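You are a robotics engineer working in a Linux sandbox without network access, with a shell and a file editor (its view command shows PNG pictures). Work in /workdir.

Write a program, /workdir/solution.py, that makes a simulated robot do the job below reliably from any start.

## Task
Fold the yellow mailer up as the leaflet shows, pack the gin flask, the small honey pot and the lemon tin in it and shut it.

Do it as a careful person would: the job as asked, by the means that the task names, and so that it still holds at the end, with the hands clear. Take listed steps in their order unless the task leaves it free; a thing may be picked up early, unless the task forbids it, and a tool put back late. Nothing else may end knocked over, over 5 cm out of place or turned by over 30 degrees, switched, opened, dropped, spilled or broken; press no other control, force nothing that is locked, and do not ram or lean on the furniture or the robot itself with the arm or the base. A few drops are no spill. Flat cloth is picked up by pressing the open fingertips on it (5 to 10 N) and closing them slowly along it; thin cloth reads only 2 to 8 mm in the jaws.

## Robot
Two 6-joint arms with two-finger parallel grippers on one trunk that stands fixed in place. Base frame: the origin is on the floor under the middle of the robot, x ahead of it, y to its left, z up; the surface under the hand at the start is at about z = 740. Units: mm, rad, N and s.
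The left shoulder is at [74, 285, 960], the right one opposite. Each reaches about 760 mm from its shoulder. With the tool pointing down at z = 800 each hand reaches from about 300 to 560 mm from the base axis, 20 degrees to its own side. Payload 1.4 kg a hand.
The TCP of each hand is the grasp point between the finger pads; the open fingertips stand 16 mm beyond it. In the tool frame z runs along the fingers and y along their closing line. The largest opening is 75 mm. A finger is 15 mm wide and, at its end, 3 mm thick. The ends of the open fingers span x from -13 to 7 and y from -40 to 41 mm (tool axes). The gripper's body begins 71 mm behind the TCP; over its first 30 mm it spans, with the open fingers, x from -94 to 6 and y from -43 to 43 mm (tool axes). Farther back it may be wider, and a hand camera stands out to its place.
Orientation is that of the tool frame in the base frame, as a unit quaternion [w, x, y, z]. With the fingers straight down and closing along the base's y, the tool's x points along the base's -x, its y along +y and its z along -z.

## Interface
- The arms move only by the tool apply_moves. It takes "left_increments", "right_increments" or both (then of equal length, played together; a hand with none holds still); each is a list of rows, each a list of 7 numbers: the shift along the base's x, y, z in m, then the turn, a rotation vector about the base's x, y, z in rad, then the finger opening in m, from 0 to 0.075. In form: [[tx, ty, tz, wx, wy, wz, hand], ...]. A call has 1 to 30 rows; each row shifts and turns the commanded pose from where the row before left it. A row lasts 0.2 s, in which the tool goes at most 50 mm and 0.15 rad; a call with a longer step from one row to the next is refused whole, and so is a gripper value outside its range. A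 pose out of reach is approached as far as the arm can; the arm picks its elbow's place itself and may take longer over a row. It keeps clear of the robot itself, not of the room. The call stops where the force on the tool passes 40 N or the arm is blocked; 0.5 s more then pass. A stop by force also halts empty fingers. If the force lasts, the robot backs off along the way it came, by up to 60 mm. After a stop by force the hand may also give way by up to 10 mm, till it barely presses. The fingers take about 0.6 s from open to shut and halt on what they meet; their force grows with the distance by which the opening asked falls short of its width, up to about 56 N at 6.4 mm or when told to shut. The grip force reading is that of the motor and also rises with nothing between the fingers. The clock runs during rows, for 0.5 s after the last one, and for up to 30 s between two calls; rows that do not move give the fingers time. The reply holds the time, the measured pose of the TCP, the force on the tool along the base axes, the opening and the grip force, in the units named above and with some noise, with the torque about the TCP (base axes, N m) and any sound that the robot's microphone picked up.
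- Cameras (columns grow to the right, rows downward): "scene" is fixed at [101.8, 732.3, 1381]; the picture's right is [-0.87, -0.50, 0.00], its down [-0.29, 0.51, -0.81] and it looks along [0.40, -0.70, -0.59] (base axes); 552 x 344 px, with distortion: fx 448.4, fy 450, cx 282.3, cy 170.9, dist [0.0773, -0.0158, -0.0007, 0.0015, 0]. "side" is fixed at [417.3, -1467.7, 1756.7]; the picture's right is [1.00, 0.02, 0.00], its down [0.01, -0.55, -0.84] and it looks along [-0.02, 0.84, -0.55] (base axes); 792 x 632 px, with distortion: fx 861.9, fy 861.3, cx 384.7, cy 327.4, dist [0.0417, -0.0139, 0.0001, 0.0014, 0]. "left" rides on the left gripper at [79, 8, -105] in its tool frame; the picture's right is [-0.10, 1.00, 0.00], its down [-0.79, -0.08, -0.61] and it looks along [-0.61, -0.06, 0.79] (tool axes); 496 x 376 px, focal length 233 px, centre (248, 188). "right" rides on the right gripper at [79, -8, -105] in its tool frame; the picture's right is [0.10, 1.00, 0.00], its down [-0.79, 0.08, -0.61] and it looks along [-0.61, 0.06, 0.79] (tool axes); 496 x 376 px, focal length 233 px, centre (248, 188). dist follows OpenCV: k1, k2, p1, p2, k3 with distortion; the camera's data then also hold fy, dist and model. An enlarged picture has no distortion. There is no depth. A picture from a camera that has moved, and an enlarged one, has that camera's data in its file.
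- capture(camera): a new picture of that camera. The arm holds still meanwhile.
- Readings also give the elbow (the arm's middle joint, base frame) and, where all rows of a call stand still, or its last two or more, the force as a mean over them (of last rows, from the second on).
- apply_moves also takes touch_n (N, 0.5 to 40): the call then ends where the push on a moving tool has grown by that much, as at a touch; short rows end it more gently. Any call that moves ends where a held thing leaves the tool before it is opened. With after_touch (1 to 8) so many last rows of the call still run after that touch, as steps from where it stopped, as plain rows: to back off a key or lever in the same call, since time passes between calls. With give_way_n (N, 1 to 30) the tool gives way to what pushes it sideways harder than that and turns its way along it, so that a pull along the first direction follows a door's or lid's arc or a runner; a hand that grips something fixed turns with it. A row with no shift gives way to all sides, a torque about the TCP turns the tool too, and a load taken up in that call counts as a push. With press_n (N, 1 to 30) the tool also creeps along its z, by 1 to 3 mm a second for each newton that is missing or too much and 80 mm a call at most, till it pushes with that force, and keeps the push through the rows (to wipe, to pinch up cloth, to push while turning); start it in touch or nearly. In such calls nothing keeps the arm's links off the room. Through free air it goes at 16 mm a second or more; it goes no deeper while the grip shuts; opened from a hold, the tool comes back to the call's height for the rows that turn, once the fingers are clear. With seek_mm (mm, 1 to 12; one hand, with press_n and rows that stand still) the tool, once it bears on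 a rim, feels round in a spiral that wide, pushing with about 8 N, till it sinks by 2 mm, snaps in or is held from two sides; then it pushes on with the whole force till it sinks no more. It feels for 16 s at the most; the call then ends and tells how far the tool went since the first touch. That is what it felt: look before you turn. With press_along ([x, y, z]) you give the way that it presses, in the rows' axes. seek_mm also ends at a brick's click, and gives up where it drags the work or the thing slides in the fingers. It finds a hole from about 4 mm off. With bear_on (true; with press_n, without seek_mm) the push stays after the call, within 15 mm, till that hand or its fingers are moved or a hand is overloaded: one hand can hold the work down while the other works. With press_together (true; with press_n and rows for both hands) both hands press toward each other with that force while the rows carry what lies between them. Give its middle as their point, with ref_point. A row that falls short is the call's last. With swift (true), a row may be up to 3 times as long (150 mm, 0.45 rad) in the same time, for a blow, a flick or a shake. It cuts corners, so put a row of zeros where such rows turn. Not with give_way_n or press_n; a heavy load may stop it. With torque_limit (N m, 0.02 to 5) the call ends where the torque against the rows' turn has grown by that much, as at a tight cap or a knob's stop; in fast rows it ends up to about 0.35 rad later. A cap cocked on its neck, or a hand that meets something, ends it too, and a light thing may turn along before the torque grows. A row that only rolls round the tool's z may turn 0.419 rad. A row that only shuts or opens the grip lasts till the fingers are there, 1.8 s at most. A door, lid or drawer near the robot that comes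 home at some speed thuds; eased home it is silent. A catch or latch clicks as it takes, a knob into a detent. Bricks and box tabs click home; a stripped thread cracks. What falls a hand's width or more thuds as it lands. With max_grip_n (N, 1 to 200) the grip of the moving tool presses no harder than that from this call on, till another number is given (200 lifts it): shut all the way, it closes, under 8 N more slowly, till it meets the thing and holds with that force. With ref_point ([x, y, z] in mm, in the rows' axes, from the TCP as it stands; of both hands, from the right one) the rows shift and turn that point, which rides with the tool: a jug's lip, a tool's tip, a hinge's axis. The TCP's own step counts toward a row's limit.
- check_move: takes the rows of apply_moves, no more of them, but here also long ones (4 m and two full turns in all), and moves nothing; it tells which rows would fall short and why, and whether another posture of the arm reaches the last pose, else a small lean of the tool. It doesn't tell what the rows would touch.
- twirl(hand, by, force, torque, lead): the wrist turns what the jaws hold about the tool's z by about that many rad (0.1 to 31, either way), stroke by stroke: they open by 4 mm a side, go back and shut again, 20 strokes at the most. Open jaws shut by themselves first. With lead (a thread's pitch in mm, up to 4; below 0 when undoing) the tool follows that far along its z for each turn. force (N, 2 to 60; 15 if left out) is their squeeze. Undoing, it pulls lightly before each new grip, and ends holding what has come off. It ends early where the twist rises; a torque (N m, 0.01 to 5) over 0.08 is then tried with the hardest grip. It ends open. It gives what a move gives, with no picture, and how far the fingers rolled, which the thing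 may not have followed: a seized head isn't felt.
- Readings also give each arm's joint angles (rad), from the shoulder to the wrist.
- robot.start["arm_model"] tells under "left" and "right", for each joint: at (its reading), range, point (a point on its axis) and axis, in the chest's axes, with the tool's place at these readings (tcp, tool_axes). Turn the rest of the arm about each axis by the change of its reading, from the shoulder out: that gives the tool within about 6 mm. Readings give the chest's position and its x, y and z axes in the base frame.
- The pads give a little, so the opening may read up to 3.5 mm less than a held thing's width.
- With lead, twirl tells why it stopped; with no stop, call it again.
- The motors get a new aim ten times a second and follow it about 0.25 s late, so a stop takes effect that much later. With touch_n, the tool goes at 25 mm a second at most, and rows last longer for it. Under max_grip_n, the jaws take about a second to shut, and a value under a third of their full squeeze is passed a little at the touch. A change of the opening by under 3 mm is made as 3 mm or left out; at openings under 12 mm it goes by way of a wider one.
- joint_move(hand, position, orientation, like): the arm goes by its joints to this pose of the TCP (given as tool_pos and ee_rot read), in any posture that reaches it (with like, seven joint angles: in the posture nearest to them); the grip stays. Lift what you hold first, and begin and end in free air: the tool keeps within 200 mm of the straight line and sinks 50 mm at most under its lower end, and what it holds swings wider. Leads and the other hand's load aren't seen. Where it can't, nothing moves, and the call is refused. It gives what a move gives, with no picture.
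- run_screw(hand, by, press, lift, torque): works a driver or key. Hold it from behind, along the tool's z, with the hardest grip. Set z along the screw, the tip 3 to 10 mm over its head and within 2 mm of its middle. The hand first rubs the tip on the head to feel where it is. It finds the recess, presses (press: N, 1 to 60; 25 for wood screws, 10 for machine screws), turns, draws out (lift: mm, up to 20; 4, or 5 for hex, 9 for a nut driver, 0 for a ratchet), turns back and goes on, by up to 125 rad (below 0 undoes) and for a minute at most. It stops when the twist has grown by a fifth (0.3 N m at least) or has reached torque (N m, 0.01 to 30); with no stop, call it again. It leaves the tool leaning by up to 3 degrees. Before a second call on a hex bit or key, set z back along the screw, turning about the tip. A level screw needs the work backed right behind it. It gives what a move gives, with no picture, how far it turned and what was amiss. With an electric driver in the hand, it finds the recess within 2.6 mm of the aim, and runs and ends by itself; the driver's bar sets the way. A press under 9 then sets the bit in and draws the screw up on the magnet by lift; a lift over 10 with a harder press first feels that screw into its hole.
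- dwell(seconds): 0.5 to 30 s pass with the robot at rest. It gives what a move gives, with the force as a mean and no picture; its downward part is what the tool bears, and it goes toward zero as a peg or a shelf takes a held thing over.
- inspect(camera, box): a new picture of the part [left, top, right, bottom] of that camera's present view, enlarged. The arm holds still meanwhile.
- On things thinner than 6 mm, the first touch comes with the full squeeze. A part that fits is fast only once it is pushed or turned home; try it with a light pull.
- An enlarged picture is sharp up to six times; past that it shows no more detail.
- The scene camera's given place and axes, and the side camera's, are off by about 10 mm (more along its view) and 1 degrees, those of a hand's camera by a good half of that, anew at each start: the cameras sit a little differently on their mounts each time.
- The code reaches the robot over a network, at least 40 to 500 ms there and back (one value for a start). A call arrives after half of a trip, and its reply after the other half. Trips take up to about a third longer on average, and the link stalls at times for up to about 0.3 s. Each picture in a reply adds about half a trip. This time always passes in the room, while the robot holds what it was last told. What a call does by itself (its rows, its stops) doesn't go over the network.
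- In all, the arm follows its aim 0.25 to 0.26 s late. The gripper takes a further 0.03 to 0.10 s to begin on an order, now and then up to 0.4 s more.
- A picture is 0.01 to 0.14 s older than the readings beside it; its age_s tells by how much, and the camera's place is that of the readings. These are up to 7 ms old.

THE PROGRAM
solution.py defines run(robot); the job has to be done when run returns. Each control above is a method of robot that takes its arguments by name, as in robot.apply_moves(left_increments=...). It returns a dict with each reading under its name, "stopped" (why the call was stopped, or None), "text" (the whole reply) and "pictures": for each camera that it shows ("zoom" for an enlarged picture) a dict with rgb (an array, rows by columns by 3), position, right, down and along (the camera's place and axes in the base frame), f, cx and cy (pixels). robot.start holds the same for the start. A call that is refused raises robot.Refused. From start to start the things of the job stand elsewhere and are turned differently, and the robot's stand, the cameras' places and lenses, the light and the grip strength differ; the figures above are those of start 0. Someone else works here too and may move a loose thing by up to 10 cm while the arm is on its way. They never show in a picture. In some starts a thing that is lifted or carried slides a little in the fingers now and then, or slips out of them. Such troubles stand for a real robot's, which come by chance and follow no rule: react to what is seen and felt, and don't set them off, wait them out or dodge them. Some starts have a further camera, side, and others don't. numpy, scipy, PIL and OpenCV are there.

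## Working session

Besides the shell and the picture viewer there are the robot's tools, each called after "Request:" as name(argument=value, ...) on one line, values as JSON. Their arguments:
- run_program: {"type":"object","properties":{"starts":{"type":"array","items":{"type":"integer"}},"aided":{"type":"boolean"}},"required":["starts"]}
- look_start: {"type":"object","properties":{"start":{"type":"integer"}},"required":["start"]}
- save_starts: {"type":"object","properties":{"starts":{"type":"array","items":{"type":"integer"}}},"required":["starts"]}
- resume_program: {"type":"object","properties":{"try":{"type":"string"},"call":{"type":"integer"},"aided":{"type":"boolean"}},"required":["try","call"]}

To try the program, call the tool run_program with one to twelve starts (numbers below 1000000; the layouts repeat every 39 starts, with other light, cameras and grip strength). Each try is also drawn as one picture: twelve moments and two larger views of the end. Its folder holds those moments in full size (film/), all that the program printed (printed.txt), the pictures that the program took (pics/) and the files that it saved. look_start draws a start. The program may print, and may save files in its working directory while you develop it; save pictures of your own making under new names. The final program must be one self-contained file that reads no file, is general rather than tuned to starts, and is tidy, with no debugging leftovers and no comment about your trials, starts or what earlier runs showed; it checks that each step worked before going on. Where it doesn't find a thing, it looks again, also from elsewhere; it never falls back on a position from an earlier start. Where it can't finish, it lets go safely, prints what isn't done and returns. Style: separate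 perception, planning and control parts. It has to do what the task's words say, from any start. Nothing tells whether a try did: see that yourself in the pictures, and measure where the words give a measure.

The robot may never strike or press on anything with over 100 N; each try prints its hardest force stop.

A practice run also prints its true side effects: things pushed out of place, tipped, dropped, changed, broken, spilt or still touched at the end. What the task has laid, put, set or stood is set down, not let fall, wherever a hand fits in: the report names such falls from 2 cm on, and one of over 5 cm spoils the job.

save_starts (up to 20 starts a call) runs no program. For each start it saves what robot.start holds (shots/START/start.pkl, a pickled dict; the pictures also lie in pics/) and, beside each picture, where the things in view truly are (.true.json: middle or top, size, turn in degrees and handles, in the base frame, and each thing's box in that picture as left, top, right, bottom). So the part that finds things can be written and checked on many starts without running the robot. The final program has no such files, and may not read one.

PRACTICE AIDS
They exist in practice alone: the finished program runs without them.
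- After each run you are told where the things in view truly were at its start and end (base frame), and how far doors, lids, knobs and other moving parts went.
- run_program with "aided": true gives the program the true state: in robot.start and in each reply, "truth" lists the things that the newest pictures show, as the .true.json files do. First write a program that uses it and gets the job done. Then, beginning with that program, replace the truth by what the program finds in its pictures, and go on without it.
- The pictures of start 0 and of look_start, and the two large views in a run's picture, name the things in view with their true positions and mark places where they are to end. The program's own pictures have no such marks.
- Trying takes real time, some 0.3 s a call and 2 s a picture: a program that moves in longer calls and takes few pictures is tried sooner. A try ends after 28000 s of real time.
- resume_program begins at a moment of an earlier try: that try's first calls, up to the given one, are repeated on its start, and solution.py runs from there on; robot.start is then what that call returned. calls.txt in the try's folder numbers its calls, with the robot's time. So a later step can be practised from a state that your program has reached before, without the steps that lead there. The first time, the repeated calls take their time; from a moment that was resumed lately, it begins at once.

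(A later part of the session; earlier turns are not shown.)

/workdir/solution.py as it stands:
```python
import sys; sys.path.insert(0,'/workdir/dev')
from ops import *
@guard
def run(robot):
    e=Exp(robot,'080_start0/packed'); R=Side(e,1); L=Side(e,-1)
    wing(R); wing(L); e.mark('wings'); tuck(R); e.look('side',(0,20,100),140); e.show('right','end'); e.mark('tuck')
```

```bash
cd /workdir; cat dev/base.py dev/model.py
```

```text
import numpy as np, cv2, pickle, time, os, json
from scipy.spatial.transform import Rotation as Rot
np.set_printoptions(precision=1,suppress=True,linewidth=200)
def unit(v): v=np.asarray(v,float); return v/np.linalg.norm(v)
def rv(v): return Rot.from_rotvec(v).as_matrix()
def Rz(d): return rv([0,0,np.radians(d)])
def quatR(q): return Rot.from_quat([q[1],q[2],q[3],q[0]]).as_matrix()
DOWN=np.diag([-1.,1,-1])
def frame(z,x):
    z=unit(z); x=np.asarray(x,float); x=unit(x-z*(x@z)); return np.column_stack([x,np.cross(z,x),z])
def proj(p,P):
    d=np.asarray(P,float)-p['position']; w=d@p['along']; x=d@p['right']/w; y=d@p['down']/w
    if 'dist' in p:
        k1,k2,p1,p2,k3=p['dist']; r2=x*x+y*y; f=1+k1*r2+k2*r2*r2
        x,y=x*f+2*p1*x*y+p2*(r2+2*x*x),y*f+p1*(r2+2*y*y)+2*p2*x*y
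    return np.stack([x*p['f']+p['cx'],y*p.get('fy',p['f'])+p['cy']],-1)
def loadpic(path):
    p=json.load(open(path[:-4]+'.json'))
    for k in ['position','right','down','along']: p[k]=np.array(p[k])
    p['rgb']=cv2.imread(path)[:,:,::-1].copy(); return p
class Bot:
    def __init__(s,robot):
        s.robot=robot; s.r=robot.start; s.f=open('log.txt','w')
        s.cmd={h:[s.pos(h),s.rot(h),s.r[h+'_width']] for h in ['left','right']}
        s.hist=[]; s.n=0
    def log(s,*a): print(*a,file=s.f,flush=True)
    def pos(s,h): return np.array(s.r[h+'_tool_pos'],float)
    def rot(s,h): return quatR(s.r[h+'_ee_rot'])
    def force(s,h): return np.array(s.r[h+'_contact_force'],float)
    def go(s,left=None,right=None,step=25,turn=0.12,n=1,**kw):
        tg={h:t for h,t in [('left',left),('right',right)] if t is not None}
        N=n; rows={}
        for h,t in tg.items():
            c=s.cmd[h]; t=tg[h]=[c[i] if i>=len(t) or t[i] is None else (np.array(t[i],float) if i<2 else t[i]) for i in range(3)]
            w=Rot.from_matrix(t[1]@c[1].T).as_rotvec(); d=t[0]-c[0]
            N=max(N,int(np.ceil(np.linalg.norm(d)/step)),int(np.ceil(np.linalg.norm(w)/turn))); rows[h]=(d,w,t[2])
        for k in range(0,N,30):
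            m=min(30,N-k)
            s.r=s.robot.apply_moves(**{h+'_increments':[[*(d/N/1000),*(w/N),g/1000]]*m for h,(d,w,g) in rows.items()},**kw); s.n+=1
            if s.r['stopped']: s.log('STOP',s.r['stopped']); break
        for h,t in tg.items():
            s.cmd[h]=t if not s.r['stopped'] else [s.pos(h),s.rot(h),t[2]]
        s.hist.append(({h:list(c) for h,c in s.cmd.items()},{k:v for k,v in s.r.items() if k not in('pictures','text')}))
        if 'click' in s.r['text'] or 'sound' in s.r['text']: s.log('SOUND',[l for l in s.r['text'].split('\n') if 'click' in l or 'sound' in l])
        return s.r
    def zoom(s,cam,P,half):
        p=s.robot.start['pictures'][cam] if cam in('scene','side') else None
        c=proj(p,P); h=half*p['f']/((np.array(P)-p['position'])@p['along']); a=p['rgb'].shape[1]/p['rgb'].shape[0]
        s.r={**s.r,**s.robot.inspect(camera=cam,box=[float(x) for x in(c[0]-h*a,c[1]-h,c[0]+h*a,c[1]+h)])}; s.n+=1
        return s.r['pictures']['zoom']
    def cap(s,cam):
        s.r={**s.r,**s.robot.capture(camera=cam)}; s.n+=1; return s.r['pictures'][cam]
    def save(s): pickle.dump(s.hist,open('hist.pkl','wb'))
class Arm:
    def __init__(s,m,chest=(0,0,960)):
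        I=[0,1,3,4,5,6]; s.I=I
        s.at=np.array(m['at'])[I]; s.lim=np.array(m['range'])[I]; s.pt=np.array(m['point'])[I]+chest
        s.ax=np.array(m['axis'])[I]; s.ax/=np.linalg.norm(s.ax,axis=1)[:,None]
        s.tcp=np.array(m['tcp'])+chest; u,_,v=np.linalg.svd(np.array(m['tool_axes']).T); s.R0=u@v
    def fk(s,q,full=False):
        R=np.eye(3); t=np.zeros(3); P=[];A=[]
        for i in range(6):
            P.append(R@s.pt[i]+t); A.append(R@s.ax[i])
            a=s.ax[i]; th=q[i]-s.at[i]; K=np.array([[0,-a[2],a[1]],[a[2],0,-a[0]],[-a[1],a[0],0]])
            r=np.eye(3)+np.sin(th)*K+(1-np.cos(th))*K@K
            t=t+R@(s.pt[i]-r@s.pt[i]); R=R@r
        p=R@s.tcp+t
        if full: return p,R@s.R0,np.array(P),np.array(A)
        return p,R@s.R0
    def jac(s,q):
        p,R,P,A=s.fk(q,True); return np.vstack([np.cross(A,p-P).T,A.T])
    def ik(s,p,R,q=None,it=40):
        q=s.at.copy() if q is None else np.array(q,float)
        for _ in range(it):
            p0,R0,P,A=s.fk(q,True); e=np.r_[(p-p0)/200,Rot.from_matrix(R@R0.T).as_rotvec()]
            if np.abs(e).max()<2e-4: break
            J=np.vstack([np.cross(A,p0-P).T/200,A.T])
            d=np.linalg.solve(J.T@J+1e-3*np.eye(6),J.T@e); d*=min(1,0.5/np.abs(d).max())
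            q=np.clip(q+d,s.lim[:,0],s.lim[:,1])
        return q,np.abs(e).max()
def q6(r,h): return np.array(r[h+'_joint angles'])[[0,1,3,4,5,6]]
def tool(yaw=0,pitch=0,roll=0):
    """yaw about z; pitch>0: fingers point away from the camera side (forward); roll>0: fingers point left"""
    return Rz(yaw)@rv([0,-np.radians(pitch),0])@rv([np.radians(roll),0,0])@DOWN
SPH=np.array([(0,1,0,0,10,6),(0,1,-8,3,-10,11),(0,1,-12,5,-35,15),(0,1,-45,8,-45,13),(0,1,-85,6,-55,12),(0,1,-5,10,-58,12),
    (0,2,-5,28,-72,15),(0,2,-84,30,-72,15),(0,2,-44,28,-72,15),
    (0,0,-44,0,-100,30),(0,0,-44,0,-135,31),(0,0,-44,0,-170,32),(0,0,87,0,-116,18),(0,0,45,0,-116,8),(0,0,10,0,-116,8),(0,0,-85,0,-95,14),
    (1,0,70,0,-76,34),(1,0,35,0,-72,30),(1,0,65,0,-45,32),(1,0,-4,0,-3,47),(1,2,9,8,0,42),
    (2,0,-45,0,20,45),(2,0,-100,0,35,42),(2,0,-160,0,40,42)],float)
_m=SPH[SPH[:,1]>0].copy(); _m[:,3]*=-1; SPG=np.r_[SPH[:,1]==1,-1.*(_m[:,1]==1)]; SPH=np.vstack([SPH,_m])
def spheres(arm,h,q,g):
    p,R,P,Ax=arm.fk(q,True); head=(1 if h=='left' else -1)*Ax[4]; pitch=Ax[3]; f=unit(P[3]-P[2])
    O=np.array([p,P[3],P[3]]); M=np.array([R,np.column_stack([head,pitch,np.cross(head,pitch)]),np.column_stack([f,pitch,np.cross(f,pitch)])])
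    loc=SPH[:,2:5].copy(); loc[:,1]+=SPG*g/2; i=SPH[:,0].astype(int)
    return O[i]+np.einsum('sij,sj->si',M[i],loc)
def gap(a,b): return (np.linalg.norm(a[:,None]-b[None],axis=2)-SPH[:,5][:,None]-SPH[:,5]).min()
from base import *
T=3.0; ZT=740.0
def mir(p): return [(-x,y) for x,y in p]
def sym(p): return p+mir(p)[::-1]
def flipy(p): return [(x,-y) for x,y in p]
EAR=[(90,57.4),(136,57.4),(139,60.8),(139,93),(114.5,108),(90,109.3)]
WING=[(82,114),(92,117),(102.5,125.3),(116,139.5),(129.6,158.3),(129.6,192.7),(82,209.6)]
# name: parent, hinge point, hinge axis, outline
PANELS={'base':(None,None,None,[(93.3,-54),(93.3,54),(-93.3,54),(-93.3,-54)]),
 'front':('base',(0,-54),(-1,0),sym([(90,-54),(90,-111.2),(10.5,-111.2),(7.4,-103.8),(0.1,-100.7)])),
 'back':('base',(0,54),(1,0),sym([(90,54),(90,112)])),
 'lid':('back',(0,112),(1,0),sym([(82,112),(82,216.7)])),
 'tuck':('lid',(0,216.7),(1,0),sym([(76.6,216.7),(76.6,249),(75,256.5),(70.7,263),(64.2,267.3),(56.6,268.8)]))}
for s,k in((1,'R'),(-1,'L')):
    m=(lambda p:p) if s>0 else mir
    PANELS['fe'+k]=('front',(90*s,0),(0,-s),m(flipy(EAR)))
    PANELS['be'+k]=('back',(90*s,0),(0,-s),m(EAR))
    PANELS['out'+k]=('base',(93.3*s,0),(0,-s),m([(93.3,-55.2),(151.3,-55.2),(151.3,55.2),(93.3,55.2)]))
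    PANELS['top'+k]=('out'+k,(151.3*s,0),(0,-s),m([(151.3,-51.2),(158.2,-51),(158.2,51),(151.3,51.2)]))
    PANELS['in'+k]=('top'+k,(158.2*s,0),(0,-s),m([(158.2,-51),(213,-48.3),(213,48.3),(158.2,51)]))
    PANELS['wing'+k]=('lid',(82*s,0),(0,-s),m(WING))
LONG={'front':'front wall','back':'back wall','lid':'lid','tuck':'tuck flap'}
for k,n in(('R','right'),('L','left')):
    LONG.update({'fe'+k:n+' front ear','be'+k:n+' back ear','out'+k:n+' outer wall','top'+k:n+' wall top','in'+k:n+' inner wall','wing'+k:n+' lid wing'})
SHORT={'yellow mailer '+v:k for k,v in LONG.items()}
def angles(r): return {SHORT[t['name']]:t['now'] for t in r['truth'] if t['name'] in SHORT}
def true_pose(r):
    th={t['name']:t for t in r['truth']}; m=th['yellow mailer']; c=np.array(m['centre'],float); c[2]=741.5
    num=0j
    for n,t in th.items():
        if n in SHORT and PANELS[SHORT[n]][0]=='base':
            a=complex(*PANELS[SHORT[n]][1]); b=complex(*(np.array(t['pivot'])-c)[:2]); num+=b*a.conjugate()
    y=m['yaw']
    if abs(num)>0: y=y+0.5*((np.degrees(np.angle(num))-y+180)%360-180)
    return c,y
def panel_frames(ang):
    F={'base':(np.eye(3),np.zeros(3))}
    for n,(par,p,a,_) in PANELS.items():
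        if par:
            R,t=F[par]; r=rv(np.radians(ang.get(n,0))*np.array([*a,0.])); p=np.array([*p,0.])
            F[n]=(R@r,t+R@(p-r@p))
    return F
def flat_edges(step=4):
    """outline samples of the flat blank: points, outward normals"""
    polys=[np.array(v[3],'f4') for v in PANELS.values()]; P=[];N=[]
    for po in polys:
        sg=np.sign(cv2.contourArea(po,True))
        for a,b in zip(po,np.roll(po,-1,0)):
            L=np.linalg.norm(b-a)
            if L<6: continue
            d=(b-a)/L; n=sg*np.array([d[1],-d[0]])
            for t in np.linspace(2.5,L-2.5,max(1,int(L/step))):
                p=a+d*t
                if all(cv2.pointPolygonTest(q,tuple(map(float,p+n*k)),False)<0 for q in polys for k in(2,6)): P.append([*p,1.5]);N.append([*n,0])
    return np.array(P),np.array(N)
FP,FN=flat_edges()
def yellow(rgb):
    f=rgb.astype('f4'); return np.minimum(f[...,0],f[...,1]*1.15)-f[...,2]
def samp(im,uv): return cv2.remap(im,uv[...,0].astype('f4'),uv[...,1].astype('f4'),cv2.INTER_LINEAR,borderValue=float('nan'))
def moved(p,x):
    R=rv(x[3:]); q=dict(p); q['position']=p['position']+x[:3]
    for k in('right','down','along'): q[k]=R@p[k]
    return q
def fit_cam(p,c,yaw,x0=None,radii=(40,30,20,12,8,5,3,3),dark=None):
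    """camera pose correction from the flat blank at a known place"""
    Y=cv2.GaussianBlur(yellow(p['rgb']),(0,0),0.7); G=p['rgb'].astype('f4').mean(2)
    lev=np.percentile(Y[Y>30],60); Y=np.clip(Y/lev,-0.1,1.1)
    R=Rz(yaw); P=FP@R.T+c; N=FN@R.T; x=np.zeros(6) if x0 is None else x0.copy()
    white=np.percentile(G,80)
    for rad in radii:
        q=moved(p,x); uv=proj(q,P-0.5); uv=proj(q,P)-0.5
        t=proj(q,P+np.cross([0,0,1],N))-0.5-uv; n=np.stack([t[:,1],-t[:,0]],1); n/=np.linalg.norm(n,axis=1)[:,None]
        n*=np.sign(((proj(q,P+N)-0.5-uv)*n).sum(1))[:,None]
        s=np.arange(-rad-4,rad+4.1,0.5); S=uv[:,None]+s[None,:,None]*n[:,None]
        y=samp(Y,S); g=samp(G,S)
        d=(y[:,6:-10]-y[:,10:-6]); ok=(g[:,16:]>0.45*white)&(y[:,16:]<0.4)
        d=np.nan_to_num(d*ok); ss=s[8:-8]
        j=np.argmax(d*np.exp(-0.3*(ss/rad)**2),1); i=np.arange(len(j)); good=(d[i,j]>0.3)&(j>0)&(j<len(ss)-1)&((P-q['position'])@q['along']>20)
        j=np.clip(j,1,len(ss)-2); a,b,cc=d[i,j-1],d[i,j],d[i,j+1]
        off=ss[j]+0.5*np.clip(0.5*(a-cc)/(a-2*b+cc-1e-9),-1,1)
        tgt=uv+off[:,None]*n
        f=lambda x:((proj(moved(p,x),P[good])-0.5-tgt[good])*n[good]).sum(1)
        for it in range(4):
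            r=f(x); J=np.stack([(f(x+e)-r)/e.sum() for e in np.diag([.1,.1,.1,1e-3,1e-3,1e-3])],1)
            w=1/(1+(r/(0.2*rad))**2); pr=np.diag([1/15**2]*3+[1/0.08**2]*3)*(0.3*rad)**2*3
            x=x-np.linalg.solve(J.T@(J*w[:,None])+pr,J.T@(w*r)+pr@x)
    r=f(x); return x,np.sum(np.abs(r)<1),np.median(np.abs(r)),(np.flatnonzero(good),r)
def draw(p,c,yaw,ang={},k=2,col=(0,0,255)):
    im=cv2.resize(p['rgb'][:,:,::-1].copy(),None,fx=k,fy=k,interpolation=cv2.INTER_CUBIC); R=Rz(yaw)
    for n,(r,t) in panel_frames(ang).items():
        P=np.array([[x,y,1.5] for x,y in PANELS[n][3]]); P=(P@r.T+t)@R.T+c
        if ((P-p['position'])@p['along']).min()>5: cv2.polylines(im,[((proj(p,P)*k-0.5)*16).astype('i4')],True,col,1,cv2.LINE_AA,4)
    return im
```

```bash
cd /workdir; cat dev/ctl.py dev/ops.py dev/dry.py last.sh
```

```text
from model import *
STD=('clock','left_','right_','chest','left joints','right joints')
KP=np.array([80,80,80,12,10,10.]); LAG=np.array([5,13,10,8,6,5])*1e-3
class W:
    """waypoint; unset fields keep their value"""
    def __init__(s,p=None,R=None,w=None,F=None,at=None): s.p=p;s.R=R;s.w=w;s.F=F;s.at=at
class Exp:
    DQ={'right':np.radians([-1.3,-0.8,1.5,-1,-2.8,0.4]),'left':np.radians([-0.1,-1,2.1,-3,-1.3,-0.1])}
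    def __init__(s,robot,state=None):
        s.robot=robot; s.r=robot.start; s.f=open('log.txt','w'); s.n=0; s.hist=[]; s.pics=[]
        s.st=pickle.load(open('/workdir/shots/0/start.pkl','rb'))
        s.arm={h:Arm(s.st['arm_model'][h]) for h in('left','right')}
        s.lag={h:np.array([LAG,LAG]) for h in s.arm}; s.c=np.array([398.3,-62.6,741.5]); s.yaw=-98.3; s.A={}
        if state: s.cmd,s.tgt,s.c,s.yaw,s.slack,s.r,s.A,s.qt=pickle.load(open('/workdir/runs/'+state+'.pkl','rb'))
        else:
            s.cmd={h:s.read(h) for h in s.arm}; s.slack={h:np.zeros(6) for h in s.arm}; s.qt={h:s.q(h)+s.DQ[h] for h in s.arm}
            s.tgt={h:W(*s.tip(h),s.r[h+'_width'],np.zeros(3)) for h in s.arm}
    def log(s,*a): print(*a,file=s.f,flush=True)
    def mark(s,name):
        pickle.dump((s.cmd,s.tgt,s.c,s.yaw,s.slack,{k:v for k,v in s.r.items() if k!='pictures'},s.A,s.qt),open(name+'.pkl','wb')); s.log('MARK',name,'call',s.n)
    def read(s,h): return np.array(s.r[h+'_tool_pos'],float),quatR(s.r[h+'_ee_rot'])
    def q(s,h): return s.arm[h].ik(*s.read(h),q6(s.r,h))[0]
    def tip(s,h,at=(0,0,16)):
        p,R=s.arm[h].fk(s.q(h)+s.DQ[h]); return p+R@at,R
    def B(s,*p): return s.c+Rz(s.yaw)@np.array(p,float)
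    def V(s,*p): return Rz(s.yaw)@np.array(p,float)
    def inB(s,p): return Rz(s.yaw).T@(p-s.c)
    def RB(s,*a): return Rz(s.yaw+90)@tool(*a)
    def low(s,R,w):
        """tool point: lowest corner of the lower finger"""
        return np.array([5*-np.sign(R[2,0])*min(1,abs(R[2,0])*10),-np.sign(R[2,1])*w/2,16])
    def path(s,left=None,right=None,step=25,turn=0.11,hold=0,free=False,**kw):
        P={h:(w if isinstance(w,list) else [w]) for h,w in(('left',left),('right',right)) if w is not None}
        seq={h:[] for h in P}; qs={h:[] for h in P}
        for k in range(max(len(w) for w in P.values())):
            N=1; seg={}
            for h,ws in P.items():
                c=s.tgt[h]; t=ws[min(k,len(ws)-1)]; R=c.R if t.R is None else t.R
                p=c.p if t.p is None else t.p if t.at is None else t.p-R@(np.array(t.at)-[0,0,16])
                t=W(p,R,c.w if t.w is None else t.w,c.F if t.F is None else np.array(t.F,float))
                a=Rot.from_matrix(t.R@c.R.T).as_rotvec(); seg[h]=(c,t,a); s.tgt[h]=t
                N=max(N,int(np.ceil(max(np.linalg.norm(t.p-c.p)/step,np.linalg.norm(a)/turn,np.linalg.norm(t.F-c.F)/5))))
            for h,(c,t,a) in seg.items():
                A=s.arm[h]
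                for f in np.arange(1,N+1)/N:
                    R=rv(a*f)@c.R; p=c.p+f*(t.p-c.p); q,err=A.ik(p-16*R[:,2],R,s.qt[h])
                    if err>2e-3: s.log('UNREACH',h,s.inB(p),err,np.degrees(q)); raise RuntimeError('unreachable')
                    s.slack[h]=np.clip(s.slack[h]+(q-s.qt[h])/0.002,-1,1); s.qt[h]=q
                    _,_,O,X=A.fk(q,True); tau=np.cross(X,p-O)@(c.F+f*(t.F-c.F))/1000
                    k=s.slack[h]; qc=q+np.where(k>0,s.lag[h][0],s.lag[h][1])*k+tau/KP
                    seq[h].append((*A.fk(qc-s.DQ[h]),t.w)); qs[h].append((q,t.w))
        mg=1e9
        for k in range(len(qs[h])):
            mg=min(mg,gap(*[spheres(s.arm[a],a,*(qs[a][k] if a in P else (s.qt[a],s.tgt[a].w))) for a in('left','right')]))
        if mg<10: s.log('GAP',round(mg))
        if mg<-3: raise RuntimeError('arms too close')
        if free:
            bad=[(k,h,c) for h in P for k,(q,g) in enumerate(qs[h]) for c in [clear(s,h,q,w=g,tol=0)] if c]
            if bad: s.log('TOUCH',len(qs[h]),bad[0],bad[len(bad)//2],bad[-1])
        rows={h:[] for h in P}
        for h in P:
            for p,R,g in seq[h]+[seq[h][-1]]*hold:
                c=s.cmd[h]; rows[h].append([*((p-c[0])/1000),*Rot.from_matrix(R@c[1].T).as_rotvec(),g/1000]); s.cmd[h]=(p,R)
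        X=np.hstack([rows[h] for h in P]); out=[]
        for x in X:
            x=x.reshape(-1,7).copy(); n=int(max(np.linalg.norm(x[:,:3],axis=1).max()/0.049,np.linalg.norm(x[:,3:6],axis=1).max()/0.148))+1
            x[:,:6]/=n; out+=[x]*n
        for k in range(0,len(out),30):
            s.r=s.robot.apply_moves(**{h+'_increments':[x[i].tolist() for x in out[k:k+30]] for i,h in enumerate(P)},**kw); s.n+=1
            ex=[l for l in s.r['text'].split('\n') if not l.startswith(STD)]
            if ex: s.log('TEXT',ex)
            s.A.update(angles(s.r))
            if s.r['stopped'] and 'held thing' in s.r['stopped']:
                for a in s.arm: s.cmd[a]=s.read(a); s.qt[a]=s.q(a)+s.DQ[a]; s.slack[a]*=0
                s.path(left=W(),right=W()); break
            if s.r['stopped'] or any('short by' in l for l in ex):
                s.show(list(P)[0],'STOP')
                s.look('side'); raise RuntimeError('stopped')
        for h in P: s.hist.append((h,s.cmd[h],s.tgt[h].F,s.qt[h]-s.DQ[h],{k:v for k,v in s.r.items() if k.startswith(h)}))
        pickle.dump(s.hist,open('hist.pkl','wb'))
    def settle(s,h,tol=1.2,n=3):
        for _ in range(n):
            q=s.q(h); err=np.linalg.norm(s.tip(h)[0]-s.tgt[h].p); s.errs=getattr(s,'errs',[])+[round(float(err),1)]
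            if err<tol: break
            if err>20: s.show(h,'FAR'); s.look('side'); raise RuntimeError('far')
            d=s.arm[h].ik(*s.cmd[h],q)[0]-q; k=s.slack[h]
            for i,m in enumerate((k>0.9,k<-0.9)): s.lag[h][i][m]=np.clip((d*np.sign(k))[m],0.2*LAG[m],2.5*LAG[m])
            s.qt[h]=q+s.DQ[h]; s.path(**{h:W()})
        s.log('  settle',s.errs,round(float(np.linalg.norm(s.tip(h)[0]-s.tgt[h].p)),1)); s.errs=[]
    def here(s,h):
        """take the measured pose as the planned one"""
        s.tgt[h].p,s.tgt[h].R=s.tip(h); s.qt[h]=s.q(h)+s.DQ[h]
    def show(s,h,tag='',parts=None,at=(0,0,16)):
        a=angles(s.r); p=s.inB(s.tip(h,at)[0]); t=s.tgt[h]
        try: c,y=true_pose(s.r); m=f'{s.inB(c)[:2]} {y-s.yaw:.1f}'
        except KeyError: m=''
        s.log(s.n,tag,h[0],'to',s.inB(t.p+t.R@(np.array(at)-[0,0,16])),'at',p,'F',(Rz(s.yaw).T@s.r[h+'_contact_force']).round(),'w',s.r[h+'_width'],'box',m,' '.join(f'{k}={v}' for k,v in a.items() if (abs(v)>1.5 if parts is None else k in parts)),*[f'[{a[0]} {c}]' for a in('left','right') for c in [clear(s,a,skip=parts or ())] if c])
    def look(s,cam='side',at=(0,0,20),half=130):
        if cam in('left','right') and half<100:
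            sg=1 if cam=='right' else -1; d=np.array(at)-[79,-8*sg,-105]; z=d@[-.61,.06*sg,.79]; u=248+233*(d@[.1*sg,1,0])/z; v=188+233*(d@[-.79,.08*sg,-.61])/z; k=233*half/z
            r=s.robot.inspect(camera=cam,box=[u-k*1.32,v-k,u+k*1.32,v+k]); p=r['pictures']['zoom']
        elif cam in('left','right'): r=s.robot.capture(camera=cam); p=r['pictures'][cam]
        elif half is None: r=s.robot.capture(camera=cam); p=r['pictures'][cam]
        else:
            p0=s.st['pictures'][cam]; P=s.B(*at); c=proj(p0,P); h=half*p0['f']/((P-p0['position'])@p0['along']); a=p0['rgb'].shape[1]/p0['rgb'].shape[0]
            r=s.robot.inspect(camera=cam,box=[float(x) for x in(c[0]-h*a,c[1]-h,c[0]+h*a,c[1]+h)]); p=r['pictures']['zoom']
        s.r={**s.r,**r}; s.n+=1; s.A.update(angles(s.r))
        im=cv2.resize((255*(p['rgb'][:,:,::-1]/255.)**0.8).astype('u1'),(440,330),interpolation=cv2.INTER_AREA); cv2.putText(im,str(s.n),(5,20),0,0.7,(0,0,255),2)
        s.pics.append(im); L=s.pics+[0*im]*(-len(s.pics)%3)
        cv2.imwrite('/workdir/v/a.png',np.vstack([np.hstack(L[i:i+3]) for i in range(0,len(L),3)]))
        return p
    def sync(s):
        c,y=true_pose(s.r); s.c=c; s.yaw=y
def guard(f):
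    def run(robot):
        try: f(robot)
        except RuntimeError as x: print('ERR',x)
    return run
def swing(e,h,point,axis,deg,step=6,**kw):
    """waypoints that turn the present target about an axis (box frame)"""
    t=e.tgt[h]; n=int(np.ceil(abs(deg)/step)); P=e.B(*point); out=[]
    for f in np.arange(1,n+1)/n:
        r=rv(e.V(*axis)*np.radians(deg)*f); out.append(W(P+r@(t.p-P),r@t.R,**kw))
    return out
def compl(e,h,at=(0,0,16)):
    A=e.arm[h]; p,R,O,X=A.fk(e.qt[h],True); J=np.cross(X,p+R@at-O).T; return J@np.diag(1/KP)@J.T/1000
def follow(e,h,fn,ts,parts,f=0,fmax=16,gain=0.8,step=6,quiet=False):
    """fn(t)->(W, unit push direction); the push force is adapted to the measured lag"""
    for t in ts:
        w,d=fn(t); F0=np.zeros(3) if w.F is None else w.F; w.F=F0+f*d; at=(0,0,16) if w.at is None else w.at
        e.path(**{h:w},step=step); err=w.p-e.tip(h,at)[0]; c=d@compl(e,h,at)@d
        if not quiet: e.log('   ',e.n,t,'f %.1f'%f,'err',Rz(e.yaw).T@err,'lag %.1f c %.1f'%(err@d,c),' '.join(f'{k}={e.A[k]}' for k in parts))
        f=float(np.clip(f+gain*(err@d)/c,0,fmax))
    return f
def onpanel(e,name,ang,pt,z,x,**kw):
    """tool pose with the fingertips at pt of a panel (flat coordinates), fingers along z, camera toward x"""
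    R,t=panel_frames(ang)[name]; Q=Rz(e.yaw)@R
    return W(e.B(*(R@np.array([*pt,0.][:3])+t)),Q@frame([*z,0][:3],[*x,0][:3]),**kw)
def away(e,h,d,**kw): t=e.tgt[h]; return W(t.p-d*t.R[:,2],**kw)
def keys(K,n):
    """rows interpolated between key rows, n[i] steps each"""
    K=np.array(K,float); n=[n]*(len(K)-1) if np.isscalar(n) else n
    return [tuple(np.round(a+(b-a)*f,1).tolist()) for a,b,m in zip(K,K[1:],n) for f in np.arange(1,m+1)/m]
def face(e,name,ang,pt,R,w,finger,off=1.5):
    """fingertip (finger=+-1 along tool y) on the outside of a panel; returns W and the push direction"""
    Q,t=panel_frames(ang)[name]; a=np.array([0,finger*(w/2+1),16])
    return W(e.B(*(Q@np.array([*pt,-off])+t)),R,w,at=a),e.V(*Q[:,2])
def straddle(e,O,I,y=0,s=1,pitch=0,**kw):
    """outer fingertip at O=(x,z), inner one at I; s=1 right side"""
    d=np.array(I,float)-O; w=np.hypot(*d); roll=np.degrees(np.arctan2(d[1],-d[0]))
    return W(e.B(s*O[0],y,O[1]),e.RB(0,pitch,s*roll),w,at=np.array([0,-s*w/2,16]),**kw)
def _finger():
    P=[]
    for L in range(14,72,7):
        xs=np.interp(L,[0,10,20,30,40,50,60],[5,14,26,42,62,86,94])
        for x in np.linspace(3,-xs+3,max(2,int(xs/7))):
            P.append((x,3,16-L))
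            if x>-10: P.append((x,0.3*L,16-L))
    return np.array(P)
FING=_finger(); HULL={n:cv2.convexHull(np.array(v[3],'f4'))[:,0].astype(float) for n,v in PANELS.items()}
def polydist(po,Y):
    d=np.roll(po,-1,0)-po; r=Y[:,None]-po; t=np.clip((r*d).sum(2)/(d*d).sum(1),0,1); c=d[:,0]*r[...,1]-d[:,1]*r[...,0]
    return np.linalg.norm(r-t[...,None]*d,axis=2).min(1)*~((c>=0).all(1)|(c<=0).all(1))
def clear(e,h,pose=None,ang=None,skip=(),w=None,tol=3):
    """smallest clearances between hand parts and panels"""
    q=e.q(h)+e.DQ[h] if pose is None else pose; w=e.r[h+'_width'] if w is None else w; p,R=e.arm[h].fk(q)
    S=spheres(e.arm[h],h,q,w); k=(SPH[:,1]!=1); pts=[S[k]]; rad=[SPH[k,5]]; nm=[('cam' if r[0]==0 and r[2]>0 else 'body' if r[0]==0 else 'wrist') for r in SPH[k]]
    for sg in(1,-1): F=FING*[1,sg,1]+[0,sg*w/2,0]; pts.append(p+F@R.T); rad.append(np.full(len(F),3.)); nm+=[f'f{sg}:{int(f[0])},{int(16-f[2])}' for f in F]
    X=(np.vstack(pts)-e.c)@Rz(e.yaw); rad=np.concatenate(rad); out=[]
    for n,(r,t) in panel_frames(e.A if ang is None else ang).items():
        if n in skip: continue
        Y=(X-t)@r; po=np.array(PANELS[n][3],'f4'); d=polydist(HULL[n],Y[:,:2])
        g=np.hypot(d,np.maximum(0,np.abs(Y[:,2])-1.5))-rad; i=g.argmin()
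        if g[i]<tol: out.append(f'{n}/{nm[i]}={g[i]:.0f}')
    g=X[:,2]+1.5-rad
    if g.min()<6: out.append(f'table/{nm[g.argmin()]}={g.min():.0f}')
    return ' '.join(out)
from ctl import *
HAND={1:'right',-1:'left'}; SIDE={1:'R',-1:'L'}
class Side:
    """mirrored view of the box frame: s=1 right hand and right side"""
    def __init__(m,e,s): m.e=e; m.s=s; m.h=HAND[s]; m.o=HAND[-s]; m.k=SIDE[s]
    def B(m,x,y,z): return m.e.B(m.s*x,y,z)
    def V(m,x,y,z): return m.e.V(m.s*x,y,z)
    def R(m,yaw,pitch,roll): return m.e.RB(m.s*yaw,pitch,m.s*roll)
    def go(m,w,**kw): m.e.path(**{m.h:w},**kw)
    def outer(m,w,z=16,x=0): return np.array([x,-m.s*w/2,z])
    def up(m,z,**kw): p=m.e.tgt[m.h].p.copy(); p[2]=max(p[2],741.5+z); return W(p,F=(0,0,0),**kw)
def hold(m,x=45,y=10,w=70,F=20):
    m.go([m.up(90),W(m.B(x,y,90),m.R(90,35,0),w)]); m.go([W(m.B(x,y,4)),W(F=m.V(0,0,-F))],step=20)
def park(m): m.go(W(F=(0,0,0))); m.go([m.up(100),W(m.B(190,-10,130),m.R(0,15,0))])
def scoop(m,x,y,pitch,w=36,F=6):
    e=m.e; R=m.R(0,pitch,12); a=e.low(R,w)
    m.go([m.up(75),W(m.B(x+10,y,75),R,w,at=a),W(m.B(x+6,y,7),at=a)]); e.settle(m.h)
    m.go([W(m.B(x+6,y,-1),at=a),W(F=m.V(0,0,-6)),W(m.B(x,y,-1),at=a,F=m.V(-F,0,-6)),W(F=m.V(-F,0,-3)),W(F=m.V(-F,0,0))],step=3)
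    return a
def polar(m,x0,y,t,r,at,off=0,fr=0,ft=0,**kw):
    t=np.radians(t); u=np.array([np.cos(t),0,np.sin(t)]); d=np.array([-u[2],0,u[0]])
    return W(m.B(*([x0,y,0]+u*r-d*off)),F=m.V(*(d*ft-u*fr)),at=at,**kw)
def ear(m,name,y,pitch):
    e=m.e; P=[name+m.k]; a=scoop(m,139,y,pitch)
    m.go([polar(m,90,y,t,49,a,fr=6,ft=min(t/10,1.5)) for t in(2,5,8,12,16,20,26,32,40,50,60)],step=2); e.show(m.h,'60',P,a)
    m.go([polar(m,90,y,t,r,a,1.5,fr,2) for t,r,fr in((66,44,3),(75,39,0),(90,38,0),(105,38,0),(120,38,0),(135,38,0),(150,38,0),(165,38,0),(178,38,0))],step=7); e.show(m.h,'178',P,a)
    m.go(polar(m,90,y,179,38,a,1.5,0,7),hold=1); e.show(m.h,'press',P,a)
    m.go([polar(m,90,y,t,40,a,1.5,0,max(0,t-90)/45) for t in range(165,70,-15)]+[polar(m,90,y,75,70,a)],step=10); e.show(m.h,'off',P,a)
def flap(m,pitch=0):
    e=m.e; P=[k+m.k for k in('out','top','in')]; a=scoop(m,213,0,pitch)
    m.go([polar(m,155,0,t,58,a,fr=6,ft=min(t/14,1)) for t in(3,8,14,22,32,44,56,68)],step=2); e.show(m.h,'68',P,a)
    m.go([W(F=(0,0,0)),polar(m,155,0,45,80,a)]); e.show(m.h,'off',P,a)
def onear(m,wall,th,s,t,x=90):
    """point of an ear (at 90 deg) when its wall stands at th; wall=-1 front, 1 back"""
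    th=np.radians(th); return m.B(x,wall*(54+s*np.cos(th)-t*np.sin(th)),s*np.sin(th)+t*np.cos(th))
def grab(m,wall,th,pitch,s=26,t=24,tag=''):
    e=m.e; name='front' if wall<0 else 'back'; P=[name,name[0]+'e'+m.k]; R=m.R(0,pitch,0)
    x=90+t*np.cos(np.radians(e.A.get(P[1],95)))
    G=lambda d,**kw: W(onear(m,wall,th,s,t,x)-d*R[:,2],R,at=(0,0,14),**kw)
    m.go([m.up(90),W(G(65).p,m.R(0,max(pitch,10),0),30),G(42)],free=True); e.settle(m.h); m.go(G(0),step=12)
    m.go(W(w=0),hold=3); e.show(m.h,'pinch',P,(0,0,14))
def drop(m,d=55): m.go(W(w=28,F=(0,0,0)),hold=2); m.go(away(m.e,m.h,d))
def stroke(m,wall,deg,F=0,to=None):
    e=m.e; name='front' if wall<0 else 'back'; P=[name,name[0]+'e'+m.k]
    ws=swing(e,m.h,(0,wall*54,0),(wall,0,0),deg,F=m.V(0,0,-F))
    if to is not None:
        for k,w in enumerate(ws):
            f=(k+1)/len(ws); r=Rz((to[2]-e.yaw)*f); w.p=e.c+f*(np.array([*to[:2],741.5])-e.c)+r@(w.p-e.c); w.R=r@w.R
    m.go(ws,step=10); e.sync(); e.show(m.h,'swing',P); e.log('   box',e.c,e.yaw)
def carry(m,c,yaw):
    e=m.e; t=e.tgt[m.h]; out=[]
    for f in np.linspace(0,1,6)[1:]:
        r=Rz((yaw-e.yaw)*f); out.append(W(e.c+f*(np.array([*c,741.5])-e.c)+r@(t.p-e.c)+[0,0,2*(f<1)],r@t.R))
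    m.go(out,step=12); e.sync()
def chamfer(wall,th,t):
    s=54-(t-24.5)*15/24.5; th=np.radians(th); return np.array([wall*(54+s*np.cos(th)-t*np.sin(th)),s*np.sin(th)+t*np.cos(th)])
def span(m,a,b,x,pitch=0,dz=0,**kw):
    """fingertips on the points a (front) and b (back), given as (y,z)"""
    d=b-a; R=m.R(90,pitch,0); R=rv(m.e.V(1,0,0)*np.arctan2(d[1],d[0]))@R
    return W(m.B(x,*((a+b)/2+[0,dz])),R,np.hypot(*d)-3,**kw)
def wallgrip(m,f,d=0,x=55,**kw): s=m.s; return onpanel(m.e,'front',{'front':f},(s*(x+.42*d),-96-.9*d),(-s*.42,.9),(s,0),**kw)
def TR(m,pitch,roll): return rv(m.e.V(0,1,0)*np.radians(m.s*roll))@m.R(0,pitch,0)
def onin(al,be,ga,r,off=1.5):
    Q,t=panel_frames({'outR':al,'topR':be,'inR':ga})['inR']; return (Q@[158.2+r,0,-off]+t)[[0,2]],Q[:,2]
def tipat(m,P,pitch,roll,w,inner=False,y=-4,**kw):
    """lowest end corner of the outer (or inner) finger's pad at P=(x,z)"""
    return W(m.B(P[0],y,P[1]),TR(m,pitch,roll),w,at=np.array([5.*(pitch>10),(1 if inner else -1)*m.s*w/2,16]),**kw)
def strad(m,O,I,pitch,**kw):
    d=np.array(I,float)-O; return tipat(m,O,pitch,np.degrees(np.arctan2(d[1],-d[0])),np.hypot(*d),**kw)
def pass_a(m,pitch=35):
    e=m.e; P=[k+m.k for k in('out','top','in')]+['front','back']; b0=e.A[P[1]]
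    def fn(k): p,n=onin(*k[:4]); return tipat(m,p,pitch,k[4],k[5]),m.V(*n)
    m.go([W(m.B(170,-50,110),TR(m,pitch,20),44),tipat(m,(232,40),pitch,42,44),tipat(m,(226,5),pitch,42,44)],free=True); e.settle(m.h)
    m.go([tipat(m,(208,5),pitch,42,44),fn((0,14,0,42,42,44))[0]],step=6); e.show(m.h,'under',P)
    f=follow(e,m.h,fn,keys([(0,14,0,42,42,44),(10,36,3,39,42,44),(45,42,6,36,35,44),(90,48,8,36,25,44),(92,92,10,36,15,44)],[1,2,2,2]),P,0.3)
    m.go([fn(k)[0] for k in keys([(92,90,10,36,15,44),(42,35,0,36,35,44)],6)]+[W(F=(0,0,0))],step=15)
    m.go(away(e,m.h,45)); e.show(m.h,'off',P)
def pass_b(m,pitch=35):
    e=m.e; P=[k+m.k for k in('out','top','in')]+['front','back']; a0=[e.A[k] for k in P[:3]]
    I=lambda *k: onin(*k,2.5)[0]
    lead=lambda *k,**kw: strad(m,I(*k)+[48,-34],I(*k),pitch,**kw)
    w=lead(a0[0]-10,a0[1]-8,0,34); m.go([W(w.p+[0,0,35],w.R,w.w,at=w.at),w],free=True); e.settle(m.h)
    m.go([lead(*k,34,F=m.V(-1,0,-1)) for k in keys([(a0[0],a0[1],0),(88,80,6)],3)],step=6); e.show(m.h,'lead',P)
    m.go([strad(m,(95,o),I(*k),pitch,F=m.V(-1,0,-2)) for o,k in [(30,(90,85,6,35)),(30,(90,95,12,36)),(28,(90,97,25,38)),(26,(90,97,40,40)),(22,(90,95,58,43))]],step=6); e.show(m.h,58,P)
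    G=lambda roll,w,**kw: tipat(m,(97,18),pitch,roll,w,**kw)
    m.go(G(-5,26,F=(0,0,0)),hold=2); e.show(m.h,26,P)
    m.go(G(-5,14),hold=1); m.go(W(w=0),hold=3); e.show(m.h,'shut',P); e.mark('shut')
    seat(m)
def seat(m):
    e=m.e; P=[k+m.k for k in('out','top','in')]+['front','back']
    m.go(W(w=0),hold=3,max_grip_n=10); e.show(m.h,'light',P); e.log(e.r[m.h+'_gripper_force'])
    for F in(8,14,20): m.go(W(F=(0,0,-F)),hold=1); e.show(m.h,F,P)
    m.go(W(F=(0,0,0)),max_grip_n=200)
    m.go(W(w=26),hold=3); e.show(m.h,'open',P); e.sync()
    m.go([W(m.B(90,-10,45),m.R(0,35,0),26),W(m.B(90,-10,75))]); e.show(m.h,'off',P)
    m.go([W(m.B(90,0,72),m.R(0,35,0),0)],hold=3); m.go([W(m.B(90,0,61)),W(F=(0,0,-13))],step=5,hold=2); e.show(m.h,'press',P)
    m.go([W(F=(0,0,0)),W(m.B(90,0,72))]); e.show(m.h,'done',P)
def holdwall(m,pitch=35):
    e=m.e; m.go([W(m.B(90,-10,75),m.R(0,pitch,0),30)],hold=2); m.go([W(m.B(90,-4,36))],step=12); m.go(W(w=0),hold=3); m.go(W(F=(0,0,-5)))
def nudge(m,wall,pitch=35):
    e=m.e; y=wall*22+(2 if wall<0 else -8)
    m.go([tipat(m,(108,70),pitch,0,40,y=y),tipat(m,(108,25),pitch,0,40,y=y),tipat(m,(80,25),pitch,0,40,y=y),tipat(m,(108,25),pitch,0,40,y=y)],step=12,free=True)
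def turn(m,c,yaw):
    e=m.e; e.sync(); m.go([W(m.B(110,-30,200),m.R(0,35,0),30),W(m.B(100,-30,100))],free=True); m.go([W(m.B(90,-10,72))],hold=2); m.go([W(m.B(90,-4,38))],step=12); m.go(W(w=0),hold=3,max_grip_n=200)
    carry(m,c,yaw); m.go(W(w=30),hold=2); m.go([W(m.B(90,-15,80)),W(m.B(110,-30,230)),W(np.array([330,-m.s*300,970.]),tool(0,20,0))],free=True); e.sync(); e.log('box',e.c,e.yaw)
def put(m,p,yaw,z,to,w,grip):
    e=m.e; Z=np.array([0,0,1.]); to=np.array(to)+[0,0,z+1.5]
    m.go([m.up(130),W(p+110*Z,tool(yaw,0,0),75),W(p+45*Z)]); e.settle(m.h); m.go(W(p+z*Z),step=10); m.go(W(w=0),hold=3,max_grip_n=grip); e.log(e.r[m.h+'_width'],e.tip(m.h)[0]-p)
    m.go([W(p+150*Z),W(m.B(200,60,170),m.R(90,0,-4)),W(m.B(150,-15,150)),W(m.B(to[0]+30,-30,110),m.R(90,0,-4)),W(m.B(to[0],to[1]-4,85))],free=True); e.settle(m.h)
    m.go(W(m.B(*to)+12*Z),step=12,free=True); e.settle(m.h); m.go(W(m.B(*to)),step=6); e.show(m.h,'down',[]); m.go(W(w=w),hold=3); m.go([W(m.B(to[0],to[1]-4,90)),W(m.B(to[0]+30,-30,110)),W(m.B(150,-15,150)),W(m.B(200,60,170)),W(np.array([330,-m.s*300,930.]),tool(0,20,0))],free=True); e.sync()
    e.look('side',(0,0,40),110); e.log([(t['name'],e.inB(np.array(t['centre']))) for t in e.r['truth'] if 'mailer' not in t['name'] and 'centre' in t],e.c,e.yaw)
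def wing(m,w=56):
    e=m.e; P=['wing'+m.k,'lid','back']; a=np.array([0,-m.s*w/2,16]); 
    def K(t,r,yaw,f=0,off=2,z=120):
        t=np.radians(t); u=np.array([np.cos(t),-np.sin(t),0]); n=np.array([-np.sin(t),-np.cos(t),0])
        return W(m.B(*([82,54,z]+r*u-off*n)),m.R(yaw,60,0),w,m.V(*n*f),a)
    m.go([W(m.B(200,10,170),m.R(60,45,0),w),K(-8,80,78,z=130),K(-12,36,78)],free=True); e.settle(m.h); e.show(m.h,'at',P,a); e.look('side',(40*m.s,20,100),130)
    for seg in([(0,36,78,1),(15,36,78,1.5),(30,36,78,1.5),(45,36,78,1.5)],[(60,36,78,1.5),(75,36,78,1.5),(90,36,75,1.5)],[(105,36,70,1.5),(120,36,65,1.5),(135,36,60,1.5)],[(150,36,55,1.5),(165,36,50,1.5),(180,36,50,2)]):
        m.go([K(*k) for k in seg],step=6); e.show(m.h,seg[-1][0],P,a)
    m.go([K(t,38,y,0) for t,y in((160,50),(140,55),(120,60),(100,65),(80,65))]+[K(70,80,65)],step=10); e.show(m.h,'off',P,a); e.look('side',(40*m.s,20,100),130)
    m.go([W(m.B(200,-10,170),m.R(60,45,0)),W(np.array([330,-m.s*300,930.]),tool(0,20,0))],free=True); e.sync()
def tuck(m,beta=70):
    e=m.e; P=['tuck','lid','back']; b=np.radians(beta); l=e.A.get('lid',0)
    def K(ph,lid,d=0,**kw): return onpanel(e,'tuck',dict(back=90,lid=lid,tuck=ph),(m.s*(15+d*np.cos(b)),248+d*np.sin(b)),(-m.s*np.cos(b),-np.sin(b)),(m.s*np.sin(b),-np.cos(b)),**kw)
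    w=K(0,l,w=50); w.R=K(22,l).R; u=W(w.p+[0,0,35]+m.V(0,-8,0),w.R,50)
    m.go([W(m.B(100,-20,240),w.R,50),u,w],free=True); e.settle(m.h); e.look('side',(0,20,150),130); e.show(m.h,'at',P)
    m.go(K(22,l,w=0),hold=3); e.show(m.h,'pinch',P)
    for ph,lid in((45,-3),(70,-8),(92,-10)): m.go(K(ph,lid),step=8); e.show(m.h,ph,P)
    e.look('side',(0,20,150),130)
    m.go(K(70,0),step=8); m.go(W(w=50),hold=2); m.go(away(e,m.h,45)); e.show(m.h,'off',P)
    m.go([W(m.B(150,-60,200)),W(np.array([330,-m.s*300,930.]),tool(0,20,0))],free=True); e.sync()
import sys,os,pickle; sys.path.insert(0,'/workdir/dev')
import ctl
from ops import *
os.chdir('/tmp')
class Fake:
    start=pickle.load(open('/workdir/shots/0/start.pkl','rb'))
def path(orig):
    def f(s,*a,**k):
        def am(**kw):
            r=dict(s.r); r['stopped']=None; r['text']=''; r['truth']=[]
            for h in s.arm:
                p,R=s.arm[h].fk(s.qt[h]-s.DQ[h]); x=Rot.from_matrix(R).as_quat(); r[h+'_tool_pos']=p; r[h+'_ee_rot']=[x[3],*x[:3]]; q=np.zeros(7); q[[0,1,3,4,5,6]]=s.qt[h]-s.DQ[h]; r[h+'_joint angles']=q; r[h+'_width']=s.tgt[h].w
            return r
        s.robot.apply_moves=am; return orig(s,*a,**k)
    return f
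Exp.path=path(Exp.path); Exp.look=lambda *a,**k:None; Exp.sync=lambda s:None; Exp.mark=lambda *a:None
import ops
_c=ops.carry
def carry(m,c,yaw): _c(m,c,yaw); m.e.c=np.array([*c,741.5]); m.e.yaw=yaw
ops.carry=carry
exec(open('/workdir/solution.py').read()); run(Fake()); print(''.join(l[:200]+'\n' for l in open('/tmp/log.txt').read().split('\n') if l.startswith(('TOUCH','GAP','UNREACH','box'))))
#!/bin/bash
cat $(ls -d /workdir/runs/*|tail -1)/log.txt
```

Request:
resume_program(try="080_start0", call=298, aided=true)

```text
start 0: the program ran to its end; ended at 642 s after 39 calls; force stops 0; side effects: none; picture: runs/081_start0/film.png
truly, at the start (base frame, mm): yellow mailer middle [398.0, -63.0, 741.0], turned -98.0 degrees; gin flask middle [425.0, 259.0, 751.0], turned 180.0 degrees; yellow mailer inside top [402.0, -63.0, 743.0], turned -98.0 degrees; small honey pot middle [303.0, -439.0, 756.0], turned 156.0 degrees; lemon tin middle [421.0, -387.0, 749.0], turned 136.0 degrees; yellow mailer left front ear middle [334.0, 62.0, 741.0], turned to -0.0 degrees (shut 90.0, open 0.0); yellow mailer front wall middle [317.0, -50.0, 741.0], turned to 0.0 degrees (shut 90.0, open 0.0); yellow mailer left outer wall middle [416.0, 59.0, 741.0], turned to -0.0 degrees (shut 90.0, open 0.0); yellow mailer left wall top middle [421.0, 91.0, 741.0], turned to 0.0 degrees (shut 90.0, open 0.0); yellow mailer right inner wall middle [371.0, -247.0, 741.0], turned to 0.0 degrees (shut 90.0, open 0.0); yellow mailer right wall top middle [376.0, -216.0, 741.0], turned to 0.0 degrees (shut 90.0, open 0.0); yellow mailer right front ear middle [301.0, -163.0, 741.0], turned to -0.0 degrees (shut 90.0, open 0.0); yellow mailer right outer wall middle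 [381.0, -184.0, 741.0], turned to -0.0 degrees (shut 90.0, open 0.0); yellow mailer left inner wall middle [426.0, 122.0, 741.0], turned to 0.0 degrees (shut 90.0, open 0.0); yellow mailer left back ear middle [496.0, 38.0, 741.0], turned to 0.0 degrees (shut 90.0, open 0.0); yellow mailer right back ear middle [463.0, -187.0, 741.0], turned to 0.0 degrees (shut 90.0, open 0.0)
truly, at the end (base frame, mm): yellow mailer middle [353.0, 13.0, 741.0], turned -89.0 degrees; gin flask middle [341.0, 30.0, 754.0], turned -178.0 degrees; yellow mailer inside top [357.0, 13.0, 743.0], turned -89.0 degrees; small honey pot middle [345.0, -44.0, 759.0], turned -154.0 degrees; lemon tin middle [342.0, 24.0, 775.0], turned -177.0 degrees; yellow mailer left lid wing middle [400.0, 117.0, 852.0], turned to 1.3 degrees (shut 90.0, open 0.0); yellow mailer right lid wing middle [405.0, -89.0, 852.0], turned to 1.3 degrees (shut 90.0, open 0.0); yellow mailer left wall top middle [351.0, 103.0, 800.0], turned to 83.7 degrees (shut 90.0, open 0.0); yellow mailer right wall top middle [355.0, -78.0, 799.0], turned to 91.6 degrees (shut 90.0, open 0.0); yellow mailer left outer wall middle [351.0, 106.0, 771.0], turned to 89.6 degrees (shut 90.0, open 0.0); yellow mailer left inner wall middle [351.0, 99.0, 772.0], turned to 95.6 degrees (shut 90.0, open 0.0); yellow mailer left back ear middle [381.0, 103.0, 769.0], turned to 89.5 degrees (shut 90.0, open 0.0); yellow mailer right outer wall middle [355.0, -81.0, 771.0], turned to 89.5 degrees (shut 90.0, open 0.0); yellow mailer right inner wall middle [355.0, -74.0, 771.0], turned to 87.7 degrees (shut 90.0, open 0.0); yellow mailer tuck flap middle [384.0, 13.0, 923.0], turned to 39.1 degrees (shut 90.0, open 0.0); yellow mailer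 lid middle [403.0, 14.0, 852.0], turned to 1.4 degrees (shut 90.0, open 0.0)
truly, parts that move: yellow mailer left front ear turns from 90 (shut) to 0 (open) degrees: -0 at the start, -0 to 89.5 on the way, 89.5 at the end; yellow mailer front wall turns from 90 (shut) to 0 (open) degrees: 0 at the start, 0 to 89.5 on the way, 89.5 at the end; yellow mailer left outer wall turns from 90 (shut) to 0 (open) degrees: -0 at the start, -0 to 89.6 on the way, 89.6 at the end; yellow mailer left wall top turns from 90 (shut) to 0 (open) degrees: 0 at the start, 0 to 83.8 on the way, 83.7 at the end; yellow mailer right inner wall turns from 90 (shut) to 0 (open) degrees: 0 at the start, 0 to 87.7 on the way, 87.7 at the end; yellow mailer right wall top turns from 90 (shut) to 0 (open) degrees: 0 at the start, 0 to 93.8 on the way, 91.6 at the end; yellow mailer right front ear turns from 90 (shut) to 0 (open) degrees: -0 at the start, -0 to -0 on the way, -0 at the end; yellow mailer right outer wall turns from 90 (shut) to 0 (open) degrees: -0 at the start, -0 to 89.6 on the way, 89.5 at the end
```

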